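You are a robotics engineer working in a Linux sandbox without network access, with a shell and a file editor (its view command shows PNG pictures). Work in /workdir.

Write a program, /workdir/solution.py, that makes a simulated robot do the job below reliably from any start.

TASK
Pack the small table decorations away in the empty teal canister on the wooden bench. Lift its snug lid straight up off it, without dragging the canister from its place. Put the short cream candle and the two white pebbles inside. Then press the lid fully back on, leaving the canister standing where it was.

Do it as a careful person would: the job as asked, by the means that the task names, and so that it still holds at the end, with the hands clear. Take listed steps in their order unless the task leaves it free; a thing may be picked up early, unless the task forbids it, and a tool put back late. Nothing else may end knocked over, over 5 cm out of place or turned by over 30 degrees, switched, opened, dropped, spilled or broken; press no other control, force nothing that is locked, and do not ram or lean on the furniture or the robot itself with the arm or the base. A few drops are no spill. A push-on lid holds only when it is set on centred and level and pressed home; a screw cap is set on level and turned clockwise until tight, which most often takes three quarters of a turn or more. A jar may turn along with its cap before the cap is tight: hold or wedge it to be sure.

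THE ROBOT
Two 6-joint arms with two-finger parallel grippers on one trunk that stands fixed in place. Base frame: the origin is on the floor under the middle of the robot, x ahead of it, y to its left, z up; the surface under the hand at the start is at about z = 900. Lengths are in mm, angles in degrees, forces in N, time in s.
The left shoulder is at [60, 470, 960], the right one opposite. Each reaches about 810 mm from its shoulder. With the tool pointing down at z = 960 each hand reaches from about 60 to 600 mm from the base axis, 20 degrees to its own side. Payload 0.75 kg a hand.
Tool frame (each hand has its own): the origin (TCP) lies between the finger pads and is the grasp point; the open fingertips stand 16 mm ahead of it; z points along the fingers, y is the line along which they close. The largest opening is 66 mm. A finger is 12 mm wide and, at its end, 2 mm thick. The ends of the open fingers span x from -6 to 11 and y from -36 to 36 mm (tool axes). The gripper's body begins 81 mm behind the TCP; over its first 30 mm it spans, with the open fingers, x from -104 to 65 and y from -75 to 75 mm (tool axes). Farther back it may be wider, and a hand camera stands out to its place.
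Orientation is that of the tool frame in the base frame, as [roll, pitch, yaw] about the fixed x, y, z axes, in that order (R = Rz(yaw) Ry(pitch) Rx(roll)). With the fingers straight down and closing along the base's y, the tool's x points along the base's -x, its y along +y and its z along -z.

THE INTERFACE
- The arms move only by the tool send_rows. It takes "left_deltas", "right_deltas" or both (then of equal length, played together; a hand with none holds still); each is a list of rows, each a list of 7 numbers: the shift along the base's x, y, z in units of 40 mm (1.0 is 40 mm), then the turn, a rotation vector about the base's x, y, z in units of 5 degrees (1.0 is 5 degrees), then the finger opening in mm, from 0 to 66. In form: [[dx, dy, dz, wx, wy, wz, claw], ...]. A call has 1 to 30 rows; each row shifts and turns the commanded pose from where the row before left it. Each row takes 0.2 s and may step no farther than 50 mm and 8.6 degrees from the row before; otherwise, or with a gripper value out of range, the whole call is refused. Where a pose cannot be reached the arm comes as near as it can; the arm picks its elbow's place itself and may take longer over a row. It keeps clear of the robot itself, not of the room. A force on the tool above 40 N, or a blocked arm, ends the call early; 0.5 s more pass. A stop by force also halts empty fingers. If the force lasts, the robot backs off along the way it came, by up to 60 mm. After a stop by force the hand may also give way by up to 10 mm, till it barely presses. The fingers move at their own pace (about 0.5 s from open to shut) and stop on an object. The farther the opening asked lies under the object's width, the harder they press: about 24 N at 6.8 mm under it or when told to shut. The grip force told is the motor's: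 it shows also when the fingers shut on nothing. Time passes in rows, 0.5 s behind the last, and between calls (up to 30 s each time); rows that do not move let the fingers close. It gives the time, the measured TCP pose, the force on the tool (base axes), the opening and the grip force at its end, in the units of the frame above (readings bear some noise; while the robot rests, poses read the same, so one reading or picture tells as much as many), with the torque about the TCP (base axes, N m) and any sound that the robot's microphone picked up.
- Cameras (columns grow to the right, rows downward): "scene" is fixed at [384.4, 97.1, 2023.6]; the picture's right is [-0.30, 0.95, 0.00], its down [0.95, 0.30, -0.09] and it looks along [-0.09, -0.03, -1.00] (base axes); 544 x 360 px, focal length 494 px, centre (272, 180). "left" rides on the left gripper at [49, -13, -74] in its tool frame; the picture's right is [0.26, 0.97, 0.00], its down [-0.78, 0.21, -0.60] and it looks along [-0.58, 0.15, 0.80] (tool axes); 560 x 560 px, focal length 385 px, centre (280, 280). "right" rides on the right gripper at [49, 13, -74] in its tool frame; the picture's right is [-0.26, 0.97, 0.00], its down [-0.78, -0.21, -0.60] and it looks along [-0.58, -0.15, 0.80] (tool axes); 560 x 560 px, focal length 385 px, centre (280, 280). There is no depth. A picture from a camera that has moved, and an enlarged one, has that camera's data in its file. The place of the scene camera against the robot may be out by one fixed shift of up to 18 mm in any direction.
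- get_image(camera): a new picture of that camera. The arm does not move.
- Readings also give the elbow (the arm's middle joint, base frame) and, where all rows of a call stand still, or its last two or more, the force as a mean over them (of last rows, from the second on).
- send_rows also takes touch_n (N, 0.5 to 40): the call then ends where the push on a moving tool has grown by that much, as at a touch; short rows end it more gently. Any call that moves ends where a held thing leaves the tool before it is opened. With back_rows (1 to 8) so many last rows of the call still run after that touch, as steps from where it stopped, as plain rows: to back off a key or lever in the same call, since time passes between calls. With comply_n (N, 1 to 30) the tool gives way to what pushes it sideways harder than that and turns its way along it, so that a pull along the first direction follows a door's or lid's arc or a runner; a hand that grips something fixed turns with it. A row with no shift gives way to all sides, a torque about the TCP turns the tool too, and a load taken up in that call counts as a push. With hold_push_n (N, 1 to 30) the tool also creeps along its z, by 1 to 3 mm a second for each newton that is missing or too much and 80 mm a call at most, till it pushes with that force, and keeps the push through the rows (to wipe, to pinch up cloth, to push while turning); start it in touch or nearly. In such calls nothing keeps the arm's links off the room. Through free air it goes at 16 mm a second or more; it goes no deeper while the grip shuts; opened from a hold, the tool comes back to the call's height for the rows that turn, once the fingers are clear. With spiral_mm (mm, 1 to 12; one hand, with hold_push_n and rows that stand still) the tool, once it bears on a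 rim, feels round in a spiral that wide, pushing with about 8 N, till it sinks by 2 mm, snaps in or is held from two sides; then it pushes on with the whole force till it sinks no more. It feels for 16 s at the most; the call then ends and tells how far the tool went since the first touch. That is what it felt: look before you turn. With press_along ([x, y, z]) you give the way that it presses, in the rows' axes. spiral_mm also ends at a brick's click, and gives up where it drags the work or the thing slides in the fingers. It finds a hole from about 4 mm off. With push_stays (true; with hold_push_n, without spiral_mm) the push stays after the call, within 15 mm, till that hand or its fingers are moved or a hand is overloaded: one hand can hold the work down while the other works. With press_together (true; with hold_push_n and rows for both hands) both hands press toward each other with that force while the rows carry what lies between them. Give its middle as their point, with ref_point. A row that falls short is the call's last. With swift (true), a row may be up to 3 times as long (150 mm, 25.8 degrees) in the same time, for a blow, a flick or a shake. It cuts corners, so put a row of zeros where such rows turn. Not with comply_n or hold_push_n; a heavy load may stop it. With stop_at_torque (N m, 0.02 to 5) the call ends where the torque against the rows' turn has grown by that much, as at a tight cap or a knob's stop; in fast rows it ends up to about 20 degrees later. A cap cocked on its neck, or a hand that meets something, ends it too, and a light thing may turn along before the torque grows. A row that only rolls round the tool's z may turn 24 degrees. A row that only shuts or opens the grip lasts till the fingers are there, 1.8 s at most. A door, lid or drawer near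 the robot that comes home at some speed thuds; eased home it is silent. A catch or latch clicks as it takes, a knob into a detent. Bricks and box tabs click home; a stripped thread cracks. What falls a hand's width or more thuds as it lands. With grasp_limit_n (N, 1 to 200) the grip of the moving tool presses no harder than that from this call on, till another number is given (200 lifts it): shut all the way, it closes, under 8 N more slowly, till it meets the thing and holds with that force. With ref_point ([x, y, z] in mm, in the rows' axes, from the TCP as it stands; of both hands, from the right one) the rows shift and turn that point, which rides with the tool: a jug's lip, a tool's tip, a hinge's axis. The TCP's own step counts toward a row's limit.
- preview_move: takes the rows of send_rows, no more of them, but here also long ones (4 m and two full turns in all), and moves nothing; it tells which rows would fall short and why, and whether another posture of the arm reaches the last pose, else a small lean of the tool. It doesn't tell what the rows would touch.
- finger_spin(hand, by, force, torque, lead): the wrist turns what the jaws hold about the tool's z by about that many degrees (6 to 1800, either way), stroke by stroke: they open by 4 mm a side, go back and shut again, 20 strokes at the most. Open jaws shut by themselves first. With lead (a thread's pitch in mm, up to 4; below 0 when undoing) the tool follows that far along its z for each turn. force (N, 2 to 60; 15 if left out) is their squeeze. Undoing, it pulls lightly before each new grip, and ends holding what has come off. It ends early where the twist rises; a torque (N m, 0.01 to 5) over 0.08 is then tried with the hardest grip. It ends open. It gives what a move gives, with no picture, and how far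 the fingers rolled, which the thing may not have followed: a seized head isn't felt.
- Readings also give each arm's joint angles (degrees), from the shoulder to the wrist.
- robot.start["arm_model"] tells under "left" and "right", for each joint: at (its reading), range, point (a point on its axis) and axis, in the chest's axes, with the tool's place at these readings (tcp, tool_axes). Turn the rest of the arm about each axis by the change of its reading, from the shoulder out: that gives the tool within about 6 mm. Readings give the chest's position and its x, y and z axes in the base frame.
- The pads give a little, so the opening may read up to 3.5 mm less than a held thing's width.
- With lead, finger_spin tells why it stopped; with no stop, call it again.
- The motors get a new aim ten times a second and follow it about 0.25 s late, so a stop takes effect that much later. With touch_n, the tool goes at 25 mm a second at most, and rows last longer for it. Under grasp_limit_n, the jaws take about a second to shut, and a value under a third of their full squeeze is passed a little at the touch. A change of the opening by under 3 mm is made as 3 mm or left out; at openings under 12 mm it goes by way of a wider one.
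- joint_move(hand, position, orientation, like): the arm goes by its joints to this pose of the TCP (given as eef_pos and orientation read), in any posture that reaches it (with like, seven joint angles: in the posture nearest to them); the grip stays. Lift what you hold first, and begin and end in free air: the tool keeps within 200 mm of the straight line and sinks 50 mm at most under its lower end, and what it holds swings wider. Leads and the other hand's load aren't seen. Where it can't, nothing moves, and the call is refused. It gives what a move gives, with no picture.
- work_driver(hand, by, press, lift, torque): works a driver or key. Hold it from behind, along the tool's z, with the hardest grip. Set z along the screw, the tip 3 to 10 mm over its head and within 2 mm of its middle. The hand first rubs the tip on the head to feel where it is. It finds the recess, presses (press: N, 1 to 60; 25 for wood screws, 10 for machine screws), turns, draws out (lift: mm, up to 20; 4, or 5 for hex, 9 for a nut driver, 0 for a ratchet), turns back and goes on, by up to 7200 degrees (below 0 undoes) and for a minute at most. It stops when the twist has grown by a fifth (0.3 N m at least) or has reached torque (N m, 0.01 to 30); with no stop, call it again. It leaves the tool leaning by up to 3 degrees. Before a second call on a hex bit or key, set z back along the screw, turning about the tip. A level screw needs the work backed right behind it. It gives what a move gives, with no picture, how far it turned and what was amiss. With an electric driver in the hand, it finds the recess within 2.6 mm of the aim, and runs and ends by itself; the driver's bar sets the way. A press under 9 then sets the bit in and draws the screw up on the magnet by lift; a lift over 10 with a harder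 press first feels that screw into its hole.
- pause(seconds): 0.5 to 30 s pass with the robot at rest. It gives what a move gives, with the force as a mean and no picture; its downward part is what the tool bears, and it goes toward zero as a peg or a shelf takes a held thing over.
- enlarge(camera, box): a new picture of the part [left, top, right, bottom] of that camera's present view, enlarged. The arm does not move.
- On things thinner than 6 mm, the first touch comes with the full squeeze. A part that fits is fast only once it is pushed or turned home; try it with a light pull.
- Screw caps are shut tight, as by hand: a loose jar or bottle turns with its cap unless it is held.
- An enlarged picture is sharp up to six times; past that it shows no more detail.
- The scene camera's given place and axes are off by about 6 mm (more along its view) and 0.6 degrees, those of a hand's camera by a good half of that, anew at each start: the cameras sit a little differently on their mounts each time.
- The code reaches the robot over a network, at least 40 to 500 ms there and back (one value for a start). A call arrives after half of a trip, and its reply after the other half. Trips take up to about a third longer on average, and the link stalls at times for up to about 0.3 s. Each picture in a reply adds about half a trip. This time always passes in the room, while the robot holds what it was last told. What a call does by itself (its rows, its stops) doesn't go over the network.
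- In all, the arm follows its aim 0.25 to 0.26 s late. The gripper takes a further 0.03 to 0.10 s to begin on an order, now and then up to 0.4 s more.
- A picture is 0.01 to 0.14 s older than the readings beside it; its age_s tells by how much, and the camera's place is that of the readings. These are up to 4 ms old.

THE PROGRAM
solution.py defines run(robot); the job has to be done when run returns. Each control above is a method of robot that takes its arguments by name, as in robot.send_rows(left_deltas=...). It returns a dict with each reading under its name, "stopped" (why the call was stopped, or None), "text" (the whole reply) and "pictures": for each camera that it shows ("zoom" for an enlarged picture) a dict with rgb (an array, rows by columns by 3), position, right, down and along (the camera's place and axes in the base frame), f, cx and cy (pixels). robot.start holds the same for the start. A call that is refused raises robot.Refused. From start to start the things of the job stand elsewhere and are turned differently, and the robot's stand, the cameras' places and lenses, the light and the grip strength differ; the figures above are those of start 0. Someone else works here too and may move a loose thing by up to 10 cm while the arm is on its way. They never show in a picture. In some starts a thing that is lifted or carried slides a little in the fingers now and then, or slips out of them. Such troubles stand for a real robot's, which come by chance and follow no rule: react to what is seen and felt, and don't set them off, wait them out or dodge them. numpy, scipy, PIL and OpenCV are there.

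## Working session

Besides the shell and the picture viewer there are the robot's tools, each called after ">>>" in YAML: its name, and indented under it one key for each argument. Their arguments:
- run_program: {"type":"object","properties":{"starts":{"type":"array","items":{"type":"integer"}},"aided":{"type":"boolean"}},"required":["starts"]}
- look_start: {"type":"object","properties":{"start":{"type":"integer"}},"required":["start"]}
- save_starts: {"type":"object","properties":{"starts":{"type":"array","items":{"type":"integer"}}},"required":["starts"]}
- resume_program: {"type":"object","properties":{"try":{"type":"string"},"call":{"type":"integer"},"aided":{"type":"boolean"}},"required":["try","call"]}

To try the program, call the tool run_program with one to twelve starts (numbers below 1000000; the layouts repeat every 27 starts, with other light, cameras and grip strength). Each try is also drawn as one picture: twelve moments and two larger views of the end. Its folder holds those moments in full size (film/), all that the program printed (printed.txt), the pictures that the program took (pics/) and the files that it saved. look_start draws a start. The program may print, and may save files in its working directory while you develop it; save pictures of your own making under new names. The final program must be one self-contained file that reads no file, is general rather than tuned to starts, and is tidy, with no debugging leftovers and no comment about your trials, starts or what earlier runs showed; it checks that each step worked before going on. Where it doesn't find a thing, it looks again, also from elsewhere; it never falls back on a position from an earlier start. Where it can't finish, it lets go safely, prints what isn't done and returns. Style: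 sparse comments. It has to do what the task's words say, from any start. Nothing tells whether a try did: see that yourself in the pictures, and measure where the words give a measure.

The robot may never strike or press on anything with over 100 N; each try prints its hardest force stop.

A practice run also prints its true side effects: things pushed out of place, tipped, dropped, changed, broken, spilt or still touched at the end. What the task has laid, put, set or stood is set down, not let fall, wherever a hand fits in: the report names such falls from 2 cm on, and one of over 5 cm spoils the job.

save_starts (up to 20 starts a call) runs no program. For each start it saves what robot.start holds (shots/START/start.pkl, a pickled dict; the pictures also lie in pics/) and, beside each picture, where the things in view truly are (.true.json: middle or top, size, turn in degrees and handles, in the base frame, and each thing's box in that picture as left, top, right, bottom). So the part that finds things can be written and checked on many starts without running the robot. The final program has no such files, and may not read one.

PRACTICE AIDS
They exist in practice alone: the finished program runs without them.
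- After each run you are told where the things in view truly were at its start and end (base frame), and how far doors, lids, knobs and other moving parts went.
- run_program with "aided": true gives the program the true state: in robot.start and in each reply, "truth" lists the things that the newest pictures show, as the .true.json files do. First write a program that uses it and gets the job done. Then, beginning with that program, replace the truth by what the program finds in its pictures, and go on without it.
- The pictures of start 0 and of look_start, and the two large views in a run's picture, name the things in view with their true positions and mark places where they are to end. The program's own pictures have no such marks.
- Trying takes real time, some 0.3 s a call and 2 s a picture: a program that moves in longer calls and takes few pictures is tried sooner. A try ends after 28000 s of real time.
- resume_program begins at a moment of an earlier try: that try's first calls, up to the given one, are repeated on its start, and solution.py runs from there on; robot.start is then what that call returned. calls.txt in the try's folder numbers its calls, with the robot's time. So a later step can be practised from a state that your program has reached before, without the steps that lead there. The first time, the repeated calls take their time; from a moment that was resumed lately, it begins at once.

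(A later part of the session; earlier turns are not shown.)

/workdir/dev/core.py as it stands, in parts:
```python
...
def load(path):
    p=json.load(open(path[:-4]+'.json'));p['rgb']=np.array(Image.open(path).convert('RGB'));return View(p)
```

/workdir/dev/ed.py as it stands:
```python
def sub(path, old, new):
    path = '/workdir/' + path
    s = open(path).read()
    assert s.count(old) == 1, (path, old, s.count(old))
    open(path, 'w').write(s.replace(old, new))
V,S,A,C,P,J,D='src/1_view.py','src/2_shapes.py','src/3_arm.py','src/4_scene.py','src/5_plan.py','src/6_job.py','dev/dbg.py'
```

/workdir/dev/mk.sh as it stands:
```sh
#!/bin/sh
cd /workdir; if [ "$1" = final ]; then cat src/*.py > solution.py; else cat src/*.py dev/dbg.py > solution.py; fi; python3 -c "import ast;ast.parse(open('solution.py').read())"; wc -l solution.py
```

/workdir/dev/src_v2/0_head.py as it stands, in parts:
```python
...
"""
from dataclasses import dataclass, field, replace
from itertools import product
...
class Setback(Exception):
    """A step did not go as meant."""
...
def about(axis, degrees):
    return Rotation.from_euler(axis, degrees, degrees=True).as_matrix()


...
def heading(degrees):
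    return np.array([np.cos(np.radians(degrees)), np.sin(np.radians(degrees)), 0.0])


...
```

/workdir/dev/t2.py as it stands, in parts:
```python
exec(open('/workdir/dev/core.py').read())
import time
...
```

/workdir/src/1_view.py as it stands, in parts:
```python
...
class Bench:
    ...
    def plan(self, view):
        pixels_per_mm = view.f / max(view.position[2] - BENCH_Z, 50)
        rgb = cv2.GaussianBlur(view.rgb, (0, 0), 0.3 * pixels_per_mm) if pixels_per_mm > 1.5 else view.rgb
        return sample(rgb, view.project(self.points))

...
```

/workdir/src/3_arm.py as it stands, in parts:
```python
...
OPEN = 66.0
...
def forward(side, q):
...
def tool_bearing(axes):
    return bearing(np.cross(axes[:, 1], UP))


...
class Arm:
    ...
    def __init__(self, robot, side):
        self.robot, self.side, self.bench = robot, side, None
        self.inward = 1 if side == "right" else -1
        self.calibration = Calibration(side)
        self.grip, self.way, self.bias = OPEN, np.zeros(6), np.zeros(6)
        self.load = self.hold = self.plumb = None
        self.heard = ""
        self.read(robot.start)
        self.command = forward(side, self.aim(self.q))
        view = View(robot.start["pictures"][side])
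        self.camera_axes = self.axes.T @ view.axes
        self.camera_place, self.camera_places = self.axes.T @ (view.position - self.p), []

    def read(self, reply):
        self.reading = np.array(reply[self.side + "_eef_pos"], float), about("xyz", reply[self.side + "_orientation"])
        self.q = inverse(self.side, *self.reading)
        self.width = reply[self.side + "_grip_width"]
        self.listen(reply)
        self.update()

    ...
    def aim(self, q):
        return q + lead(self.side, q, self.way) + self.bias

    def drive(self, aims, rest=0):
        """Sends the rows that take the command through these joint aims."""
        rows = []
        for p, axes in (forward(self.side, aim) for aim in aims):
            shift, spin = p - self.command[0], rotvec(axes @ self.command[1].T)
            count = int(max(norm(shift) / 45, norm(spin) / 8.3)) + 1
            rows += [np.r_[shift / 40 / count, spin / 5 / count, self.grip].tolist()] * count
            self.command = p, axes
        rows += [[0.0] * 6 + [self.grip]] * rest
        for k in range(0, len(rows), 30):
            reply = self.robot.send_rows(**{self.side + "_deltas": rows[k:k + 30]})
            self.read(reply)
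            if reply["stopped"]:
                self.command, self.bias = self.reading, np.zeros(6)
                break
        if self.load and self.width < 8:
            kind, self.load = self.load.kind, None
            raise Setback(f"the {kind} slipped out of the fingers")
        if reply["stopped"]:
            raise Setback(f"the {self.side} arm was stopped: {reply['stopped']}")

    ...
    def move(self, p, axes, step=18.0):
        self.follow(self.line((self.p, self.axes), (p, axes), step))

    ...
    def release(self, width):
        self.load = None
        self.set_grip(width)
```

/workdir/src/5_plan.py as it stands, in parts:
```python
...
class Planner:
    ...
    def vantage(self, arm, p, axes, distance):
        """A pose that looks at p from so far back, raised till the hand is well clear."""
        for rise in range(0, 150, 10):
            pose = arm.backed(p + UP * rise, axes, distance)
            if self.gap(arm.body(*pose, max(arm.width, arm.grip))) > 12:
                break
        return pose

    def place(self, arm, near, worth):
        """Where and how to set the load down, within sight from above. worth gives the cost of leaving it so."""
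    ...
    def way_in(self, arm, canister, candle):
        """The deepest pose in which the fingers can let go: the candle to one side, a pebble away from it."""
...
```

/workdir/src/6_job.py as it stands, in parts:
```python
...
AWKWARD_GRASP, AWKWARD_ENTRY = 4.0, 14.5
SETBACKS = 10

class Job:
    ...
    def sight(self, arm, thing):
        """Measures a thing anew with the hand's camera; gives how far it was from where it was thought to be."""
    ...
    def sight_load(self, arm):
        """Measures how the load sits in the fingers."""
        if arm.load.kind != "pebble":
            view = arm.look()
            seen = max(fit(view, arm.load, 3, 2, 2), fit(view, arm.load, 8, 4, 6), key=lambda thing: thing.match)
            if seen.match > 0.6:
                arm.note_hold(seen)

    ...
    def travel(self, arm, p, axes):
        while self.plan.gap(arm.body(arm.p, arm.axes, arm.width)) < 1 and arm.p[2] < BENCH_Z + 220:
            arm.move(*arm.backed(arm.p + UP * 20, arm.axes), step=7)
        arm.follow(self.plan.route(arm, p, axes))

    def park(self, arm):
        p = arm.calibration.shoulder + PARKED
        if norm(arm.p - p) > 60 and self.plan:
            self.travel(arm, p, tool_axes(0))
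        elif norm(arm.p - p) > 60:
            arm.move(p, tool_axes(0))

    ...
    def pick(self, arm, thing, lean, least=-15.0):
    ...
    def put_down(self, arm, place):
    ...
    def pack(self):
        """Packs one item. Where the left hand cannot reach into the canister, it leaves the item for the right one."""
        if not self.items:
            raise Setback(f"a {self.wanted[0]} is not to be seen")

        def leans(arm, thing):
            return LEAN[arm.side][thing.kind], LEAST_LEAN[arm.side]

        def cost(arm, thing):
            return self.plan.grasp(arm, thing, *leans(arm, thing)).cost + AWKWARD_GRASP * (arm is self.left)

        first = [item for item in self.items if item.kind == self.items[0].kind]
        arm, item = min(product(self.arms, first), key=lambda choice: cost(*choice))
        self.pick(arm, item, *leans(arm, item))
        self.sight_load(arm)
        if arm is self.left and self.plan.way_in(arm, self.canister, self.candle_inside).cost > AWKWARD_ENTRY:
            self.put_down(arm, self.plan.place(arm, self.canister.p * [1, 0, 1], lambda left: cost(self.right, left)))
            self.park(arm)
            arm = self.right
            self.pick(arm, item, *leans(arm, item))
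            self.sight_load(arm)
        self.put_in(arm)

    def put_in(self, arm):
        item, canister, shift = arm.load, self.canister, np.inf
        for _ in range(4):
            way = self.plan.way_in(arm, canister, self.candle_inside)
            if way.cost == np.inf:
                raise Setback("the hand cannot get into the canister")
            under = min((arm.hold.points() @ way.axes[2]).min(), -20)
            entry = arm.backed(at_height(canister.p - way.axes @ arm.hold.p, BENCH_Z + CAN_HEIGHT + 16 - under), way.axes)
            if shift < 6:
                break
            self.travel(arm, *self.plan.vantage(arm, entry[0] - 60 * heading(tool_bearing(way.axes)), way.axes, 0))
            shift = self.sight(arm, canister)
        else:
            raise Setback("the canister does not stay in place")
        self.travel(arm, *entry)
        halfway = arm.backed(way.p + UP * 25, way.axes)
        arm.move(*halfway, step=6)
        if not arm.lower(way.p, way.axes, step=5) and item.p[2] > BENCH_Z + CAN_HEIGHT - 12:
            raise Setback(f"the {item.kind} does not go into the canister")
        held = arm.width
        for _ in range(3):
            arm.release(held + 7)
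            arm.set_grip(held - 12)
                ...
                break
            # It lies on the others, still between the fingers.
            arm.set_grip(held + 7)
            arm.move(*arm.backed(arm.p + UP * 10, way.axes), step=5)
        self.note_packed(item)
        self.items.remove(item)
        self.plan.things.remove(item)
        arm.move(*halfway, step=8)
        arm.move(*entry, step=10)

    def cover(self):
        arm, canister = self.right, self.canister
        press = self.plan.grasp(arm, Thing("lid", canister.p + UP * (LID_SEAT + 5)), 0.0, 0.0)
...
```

```bash
cd /workdir && cp -r src dev/src_v3 && cat > /tmp/e.py <<'E'
import sys; sys.path.insert(0,'/workdir/dev')
from ed import *
sub('src/0_head.py','from dataclasses import','from contextlib import suppress\nfrom dataclasses import')
sub(A,'''        self.grip, self.way, self.bias = OPEN, np.zeros(6), np.zeros(6)
        self.load = self.hold = self.plumb = None
        self.heard = ""
        self.read(robot.start)
        self.command = forward(side, self.aim(self.q))
''','''        self.load = self.hold = self.plumb = None
        self.grip, self.heard = OPEN, ""
        self.read(robot.start)
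        self.at_rest()
''')
sub(A,'''    def read(self, reply):
''','''    def at_rest(self):
        """Takes the commanded pose to be the one that just holds the arm where it is."""
        self.way, self.bias = np.zeros(6), np.zeros(6)
        self.command = forward(self.side, self.aim(self.q))

    def read(self, reply):
''')
sub(A,'''                self.command, self.bias = self.reading, np.zeros(6)
                break
        if self.load and self.width < 8:
            kind, self.load = self.load.kind, None
            raise Setback''','''                self.at_rest()
                break
        if self.load and self.width < 8:
            kind = self.load.kind
            self.release(20)
            raise Setback''')
sub(J,'SETBACKS = 10','SETBACKS = 16')
sub(J,'''        if arm is self.left and self.plan.way_in(arm, self.canister, self.candle_inside).cost > AWKWARD_ENTRY:
            self.put_down(arm, self.plan.place(arm, self.canister.p * [1, 0, 1], lambda left: cost(self.right, left)))
            self.park(arm)
            arm = self.right
            self.pick(arm, item, *leans(arm, item))
            self.sight_load(arm)
        self.put_in(arm)

    def put_in(self, arm):
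        item, canister, shift = arm.load, self.canister, np.inf
        for _ in range(4):
            way = self.plan.way_in(arm, canister, self.candle_inside)
            if way.cost == np.inf:
                raise Setback("the hand cannot get into the canister")
''','''        if arm is self.left:
            relay = self.plan.place(arm, self.canister.p * [1, 0, 1], lambda left: cost(self.right, left))
            if self.put_in(arm, AWKWARD_ENTRY + relay.cost):
                return
            self.put_down(arm, relay)
            self.park(arm)
            self.pick(self.right, item, *leans(self.right, item))
            self.sight_load(self.right)
        if not self.put_in(self.right, np.inf):
            raise Setback("the hand cannot get into the canister")

    def put_in(self, arm, limit):
        """Puts the load into the canister, unless the way in costs too much; tells whether it did."""
        item, canister, shift = arm.load, self.canister, np.inf
        for back, aside in ((60, 0), (60, 55), (60, -55), (120, 0), (60, 0), (60, 0)):
            way = self.plan.way_in(arm, canister, self.candle_inside)
            if way.cost >= limit:
                return False
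''')
sub(J,'''            self.travel(arm, *self.plan.vantage(arm, entry[0] - 60 * heading(tool_bearing(way.axes)), way.axes, 0))
            shift = self.sight(arm, canister)
        else:
            raise Setback("the canister does not stay in place")
''','''            offset = about("z", tool_bearing(way.axes)) @ [-back, aside, 0]
            self.travel(arm, *self.plan.vantage(arm, entry[0] + offset, way.axes, 0))
            with suppress(Setback):
                shift = self.sight(arm, canister)
        else:
            raise Setback("the canister is not where it was")
''')
sub(J,'''        arm.move(*entry, step=10)

''','''        arm.move(*entry, step=10)
        return True

''')
E
python3 /tmp/e.py && dev/mk.sh
```

```text
1311 solution.py
```

>>> run_program:
  starts: [2,5,10,11,12,13]

```text
start 2: the program crashed; ended at 0 s after 0 calls; force stops 0; side effects: none; picture: runs/022_start2/film.png
truly, at the start (base frame, mm): canister middle [402.0, -160.0, 967.0], turned -42.0 degrees; candle middle [450.0, 230.0, 934.0], turned 174.0 degrees; pebble middle [492.0, 68.0, 910.0], turned 159.0 degrees; pebble middle [282.0, 169.0, 911.0], turned 126.0 degrees; lid middle [402.0, -160.0, 1043.0], turned -42.0 degrees; ramekin middle [590.0, -550.0, 923.0], turned -90.0 degrees; dip dish middle [580.0, 570.0, 915.0], turned -90.0 degrees; fifth drink can ring pull middle [595.0, 702.0, 1014.0], turned to -0.0 degrees (shut 0.0, open 100.0); drink can middle [590.0, 700.0, 958.0], turned -70.0 degrees; sponge middle [590.0, -680.0, 916.0]; dinner plate middle [650.0, 370.0, 912.0], turned -90.0 degrees
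truly, at the end (base frame, mm): canister middle [402.0, -160.0, 967.0], turned -42.0 degrees; candle middle [450.0, 230.0, 934.0], turned 174.0 degrees; pebble middle [492.0, 68.0, 910.0], turned 159.0 degrees; pebble middle [282.0, 169.0, 911.0], turned 126.0 degrees; lid middle [402.0, -160.0, 1043.0], turned -42.0 degrees; ramekin middle [590.0, -550.0, 923.0], turned -90.0 degrees; dip dish middle [580.0, 570.0, 915.0], turned -90.0 degrees; fifth drink can ring pull middle [595.0, 702.0, 1014.0], turned to -0.0 degrees (shut 0.0, open 100.0); drink can middle [590.0, 700.0, 958.0], turned -70.0 degrees; sponge middle [590.0, -680.0, 916.0]; dinner plate middle [650.0, 370.0, 912.0], turned -90.0 degrees
truly, parts that move: fifth drink can ring pull turns from 0 (shut) to 100 (open) degrees: -0 at the start, -0 to -0 on the way, -0 at the end
Traceback (most recent call last):
  File "solution.py", line 1310, in run
    _run(robot)
    ~~~~^^^^^^^
  File "solution.py", line 1216, in run
    job = Job(robot)
  File "solution.py", line 905, in __init__
    self.left, self.right = self.arms = Arm(robot, "left"), Arm(robot, "right")
                                        ~~~^^^^^^^^^^^^^^^
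  File "solution.py", line 497, in __init__
    self.read(robot.start)
    ~~~~~~~~~^^^^^^^^^^^^^
  File "solution.py", line 1248, in _read
    open('trace.txt', 'a').write('%6.1f %s p%s F%s w%.1f lean%.1f way%s bias%s %s\n' % (_T['t'], self.side[0], self.p, np.array(reply[self.side + '_force']), self.width, slant(self.axes[:, 2]), self.way.astype(int), self.bias, h or ''))
                                                                                                                                                                                                  ^^^^^^^^
AttributeError: 'Arm' object has no attribute 'way'

start 5: the program crashed; ended at 0 s after 0 calls; force stops 0; side effects: none; picture: runs/022_start5/film.png
truly, at the start (base frame, mm): canister middle [422.0, -128.0, 967.0], turned 120.0 degrees; candle middle [416.0, 28.0, 934.0], turned 55.0 degrees; pebble middle [487.0, 71.0, 910.0], turned -77.0 degrees; pebble middle [322.0, 98.0, 911.0], turned 160.0 degrees; lid middle [422.0, -128.0, 1043.0], turned 120.0 degrees; dip dish middle [580.0, 570.0, 915.0], turned -90.0 degrees; ramekin middle [590.0, -550.0, 923.0], turned -90.0 degrees; fifth drink can ring pull middle [595.0, 702.0, 1014.0], turned to -0.0 degrees (shut 0.0, open 100.0); drink can middle [590.0, 700.0, 958.0], turned -70.0 degrees; sponge middle [590.0, -680.0, 916.0]; dinner plate middle [650.0, 370.0, 912.0], turned -90.0 degrees
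truly, at the end (base frame, mm): canister middle [422.0, -128.0, 967.0], turned 120.0 degrees; candle middle [416.0, 28.0, 934.0], turned 55.0 degrees; pebble middle [487.0, 71.0, 910.0], turned -77.0 degrees; pebble middle [322.0, 98.0, 911.0], turned 160.0 degrees; lid middle [422.0, -128.0, 1043.0], turned 120.0 degrees; dip dish middle [580.0, 570.0, 915.0], turned -90.0 degrees; ramekin middle [590.0, -550.0, 923.0], turned -90.0 degrees; fifth drink can ring pull middle [595.0, 702.0, 1014.0], turned to -0.0 degrees (shut 0.0, open 100.0); drink can middle [590.0, 700.0, 958.0], turned -70.0 degrees; sponge middle [590.0, -680.0, 916.0]; dinner plate middle [650.0, 370.0, 912.0], turned -90.0 degrees
truly, parts that move: fifth drink can ring pull turns from 0 (shut) to 100 (open) degrees: -0 at the start, -0 to -0 on the way, -0 at the end
Traceback (most recent call last):
  File "solution.py", line 1310, in run
    _run(robot)
    ~~~~^^^^^^^
  File "solution.py", line 1216, in run
    job = Job(robot)
  File "solution.py", line 905, in __init__
    self.left, self.right = self.arms = Arm(robot, "left"), Arm(robot, "right")
                                        ~~~^^^^^^^^^^^^^^^
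  File "solution.py", line 497, in __init__
    self.read(robot.start)
    ~~~~~~~~~^^^^^^^^^^^^^
  File "solution.py", line 1248, in _read
    open('trace.txt', 'a').write('%6.1f %s p%s F%s w%.1f lean%.1f way%s bias%s %s\n' % (_T['t'], self.side[0], self.p, np.array(reply[self.side + '_force']), self.width, slant(self.axes[:, 2]), self.way.astype(int), self.bias, h or ''))
                                                                                                                                                                                                  ^^^^^^^^
AttributeError: 'Arm' object has no attribute 'way'

start 10: the program crashed; ended at 0 s after 0 calls; force stops 0; side effects: none; picture: runs/022_start10/film.png
truly, at the start (base frame, mm): canister middle [338.0, -68.0, 967.0], turned 112.0 degrees; candle middle [479.0, 272.0, 934.0], turned 61.0 degrees; pebble middle [411.0, 244.0, 910.0], turned 20.0 degrees; pebble middle [385.0, 332.0, 911.0], turned 72.0 degrees; lid middle [338.0, -68.0, 1043.0], turned 112.0 degrees; ramekin middle [590.0, -450.0, 923.0], turned -90.0 degrees; sponge middle [590.0, -580.0, 916.0]
truly, at the end (base frame, mm): canister middle [338.0, -68.0, 967.0], turned 112.0 degrees; candle middle [479.0, 272.0, 934.0], turned 61.0 degrees; pebble middle [411.0, 244.0, 910.0], turned 20.0 degrees; pebble middle [385.0, 332.0, 911.0], turned 72.0 degrees; lid middle [338.0, -68.0, 1043.0], turned 112.0 degrees; ramekin middle [590.0, -450.0, 923.0], turned -90.0 degrees; sponge middle [590.0, -580.0, 916.0]
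Traceback (most recent call last):
  File "solution.py", line 1310, in run
    _run(robot)
    ~~~~^^^^^^^
  File "solution.py", line 1216, in run
    job = Job(robot)
  File "solution.py", line 905, in __init__
    self.left, self.right = self.arms = Arm(robot, "left"), Arm(robot, "right")
                                        ~~~^^^^^^^^^^^^^^^
  File "solution.py", line 497, in __init__
    self.read(robot.start)
    ~~~~~~~~~^^^^^^^^^^^^^
  File "solution.py", line 1248, in _read
    open('trace.txt', 'a').write('%6.1f %s p%s F%s w%.1f lean%.1f way%s bias%s %s\n' % (_T['t'], self.side[0], self.p, np.array(reply[self.side + '_force']), self.width, slant(self.axes[:, 2]), self.way.astype(int), self.bias, h or ''))
                                                                                                                                                                                                  ^^^^^^^^
AttributeError: 'Arm' object has no attribute 'way'

start 11: the program crashed; ended at 0 s after 0 calls; force stops 0; side effects: none; picture: runs/022_start11/film.png
truly, at the start (base frame, mm): canister middle [417.0, -125.0, 967.0], turned 132.0 degrees; candle middle [413.0, 311.0, 934.0], turned -47.0 degrees; pebble middle [403.0, 44.0, 910.0], turned -160.0 degrees; pebble middle [320.0, 53.0, 911.0], turned 146.0 degrees; lid middle [417.0, -125.0, 1043.0], turned 132.0 degrees; ramekin middle [640.0, -500.0, 923.0], turned -90.0 degrees; dip dish middle [630.0, 620.0, 915.0], turned -90.0 degrees; sponge middle [640.0, -630.0, 916.0]
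truly, at the end (base frame, mm): canister middle [417.0, -125.0, 967.0], turned 132.0 degrees; candle middle [413.0, 311.0, 934.0], turned -47.0 degrees; pebble middle [403.0, 44.0, 910.0], turned -160.0 degrees; pebble middle [320.0, 53.0, 911.0], turned 146.0 degrees; lid middle [417.0, -125.0, 1043.0], turned 132.0 degrees; ramekin middle [640.0, -500.0, 923.0], turned -90.0 degrees; dip dish middle [630.0, 620.0, 915.0], turned -90.0 degrees; sponge middle [640.0, -630.0, 916.0]
Traceback (most recent call last):
  File "solution.py", line 1310, in run
    _run(robot)
    ~~~~^^^^^^^
  File "solution.py", line 1216, in run
    job = Job(robot)
  File "solution.py", line 905, in __init__
    self.left, self.right = self.arms = Arm(robot, "left"), Arm(robot, "right")
                                        ~~~^^^^^^^^^^^^^^^
  File "solution.py", line 497, in __init__
    self.read(robot.start)
    ~~~~~~~~~^^^^^^^^^^^^^
  File "solution.py", line 1248, in _read
    open('trace.txt', 'a').write('%6.1f %s p%s F%s w%.1f lean%.1f way%s bias%s %s\n' % (_T['t'], self.side[0], self.p, np.array(reply[self.side + '_force']), self.width, slant(self.axes[:, 2]), self.way.astype(int), self.bias, h or ''))
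                                                                                                                                                                                                  ^^^^^^^^
AttributeError: 'Arm' object has no attribute 'way'

start 12: the program crashed; ended at 0 s after 0 calls; force stops 0; side effects: none; picture: runs/022_start12/film.png
truly, at the start (base frame, mm): canister middle [299.0, -142.0, 967.0], turned 6.0 degrees; candle middle [378.0, 123.0, 934.0], turned -109.0 degrees; pebble middle [470.0, 69.0, 910.0], turned -119.0 degrees; pebble middle [356.0, 192.0, 911.0], turned -176.0 degrees; lid middle [299.0, -142.0, 1043.0], turned 6.0 degrees; fifth drink can ring pull middle [595.0, 652.0, 1014.0], turned to -0.0 degrees (shut 0.0, open 100.0); dip dish middle [580.0, 520.0, 915.0], turned -90.0 degrees; drink can middle [590.0, 650.0, 958.0], turned -70.0 degrees; ramekin middle [590.0, -600.0, 923.0], turned -90.0 degrees
truly, at the end (base frame, mm): canister middle [299.0, -142.0, 967.0], turned 6.0 degrees; candle middle [378.0, 123.0, 934.0], turned -109.0 degrees; pebble middle [470.0, 69.0, 910.0], turned -119.0 degrees; pebble middle [356.0, 192.0, 911.0], turned -176.0 degrees; lid middle [299.0, -142.0, 1043.0], turned 6.0 degrees; fifth drink can ring pull middle [595.0, 652.0, 1014.0], turned to -0.0 degrees (shut 0.0, open 100.0); dip dish middle [580.0, 520.0, 915.0], turned -90.0 degrees; drink can middle [590.0, 650.0, 958.0], turned -70.0 degrees; ramekin middle [590.0, -600.0, 923.0], turned -90.0 degrees
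truly, parts that move: fifth drink can ring pull turns from 0 (shut) to 100 (open) degrees: -0 at the start, -0 to -0 on the way, -0 at the end
Traceback (most recent call last):
  File "solution.py", line 1310, in run
    _run(robot)
    ~~~~^^^^^^^
  File "solution.py", line 1216, in run
    job = Job(robot)
  File "solution.py", line 905, in __init__
    self.left, self.right = self.arms = Arm(robot, "left"), Arm(robot, "right")
                                        ~~~^^^^^^^^^^^^^^^
  File "solution.py", line 497, in __init__
    self.read(robot.start)
    ~~~~~~~~~^^^^^^^^^^^^^
  File "solution.py", line 1248, in _read
    open('trace.txt', 'a').write('%6.1f %s p%s F%s w%.1f lean%.1f way%s bias%s %s\n' % (_T['t'], self.side[0], self.p, np.array(reply[self.side + '_force']), self.width, slant(self.axes[:, 2]), self.way.astype(int), self.bias, h or ''))
                                                                                                                                                                                                  ^^^^^^^^
AttributeError: 'Arm' object has no attribute 'way'

start 13: the program crashed; ended at 0 s after 0 calls; force stops 0; side effects: none; picture: runs/022_start13/film.png
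truly, at the start (base frame, mm): canister middle [430.0, -81.0, 967.0], turned -147.0 degrees; candle middle [499.0, 173.0, 934.0], turned -98.0 degrees; pebble middle [534.0, 88.0, 910.0], turned -162.0 degrees; pebble middle [430.0, 122.0, 911.0], turned -34.0 degrees; ramekin middle [640.0, -500.0, 923.0], turned -90.0 degrees; lid middle [430.0, -81.0, 1043.0], turned -147.0 degrees; dip dish middle [630.0, 620.0, 915.0], turned -90.0 degrees; sponge middle [640.0, -630.0, 916.0]
truly, at the end (base frame, mm): canister middle [430.0, -81.0, 967.0], turned -147.0 degrees; candle middle [499.0, 173.0, 934.0], turned -98.0 degrees; pebble middle [534.0, 88.0, 910.0], turned -162.0 degrees; pebble middle [430.0, 122.0, 911.0], turned -34.0 degrees; ramekin middle [640.0, -500.0, 923.0], turned -90.0 degrees; lid middle [430.0, -81.0, 1043.0], turned -147.0 degrees; dip dish middle [630.0, 620.0, 915.0], turned -90.0 degrees; sponge middle [640.0, -630.0, 916.0]
Traceback (most recent call last):
  File "solution.py", line 1310, in run
    _run(robot)
    ~~~~^^^^^^^
  File "solution.py", line 1216, in run
    job = Job(robot)
  File "solution.py", line 905, in __init__
    self.left, self.right = self.arms = Arm(robot, "left"), Arm(robot, "right")
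                                        ~~~^^^^^^^^^^^^^^^
  File "solution.py", line 497, in __init__
    self.read(robot.start)
    ~~~~~~~~~^^^^^^^^^^^^^
  File "solution.py", line 1248, in _read
    open('trace.txt', 'a').write('%6.1f %s p%s F%s w%.1f lean%.1f way%s bias%s %s\n' % (_T['t'], self.side[0], self.p, np.array(reply[self.side + '_force']), self.width, slant(self.axes[:, 2]), self.way.astype(int), self.bias, h or ''))
                                                                                                                                                                                                  ^^^^^^^^
AttributeError: 'Arm' object has no attribute 'way'
```

```bash
cd /workdir && cat > /tmp/e.py <<'E'
import sys; sys.path.insert(0,'/workdir/dev')
from ed import *
sub(A,'''        self.grip, self.heard = OPEN, ""
        self.read(robot.start)
        self.at_rest()
''','''        self.grip, self.heard = OPEN, ""
        self.way, self.bias = np.zeros(6), np.zeros(6)
        self.read(robot.start)
        self.command = forward(side, self.aim(self.q))
''')
sub(A,'''    def at_rest(self):
        """Takes the commanded pose to be the one that just holds the arm where it is."""
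        self.way, self.bias = np.zeros(6), np.zeros(6)
        self.command = forward(self.side, self.aim(self.q))

''','')
sub(A,'''                self.at_rest()
''','''                self.way, self.bias = np.zeros(6), np.zeros(6)
                self.command = forward(self.side, self.aim(self.q))
''')
E
python3 /tmp/e.py
cat > dev/smoke.py <<'E'
import pickle, runpy, os
os.makedirs('/tmp/smoke',exist_ok=True); os.chdir('/tmp/smoke')
g=runpy.run_path('/workdir/solution.py')
class R:
    start=pickle.load(open('/workdir/shots/0/start.pkl','rb'))
    class Refused(Exception): pass
g['Job'](R()); print('smoke ok')
E
echo 'python3 dev/smoke.py' >> dev/mk.sh; dev/mk.sh; python3 -m pyflakes solution.py 2>&1 | head -3
```

```text
1308 solution.py
smoke ok
python3.13: No module named pyflakes
```

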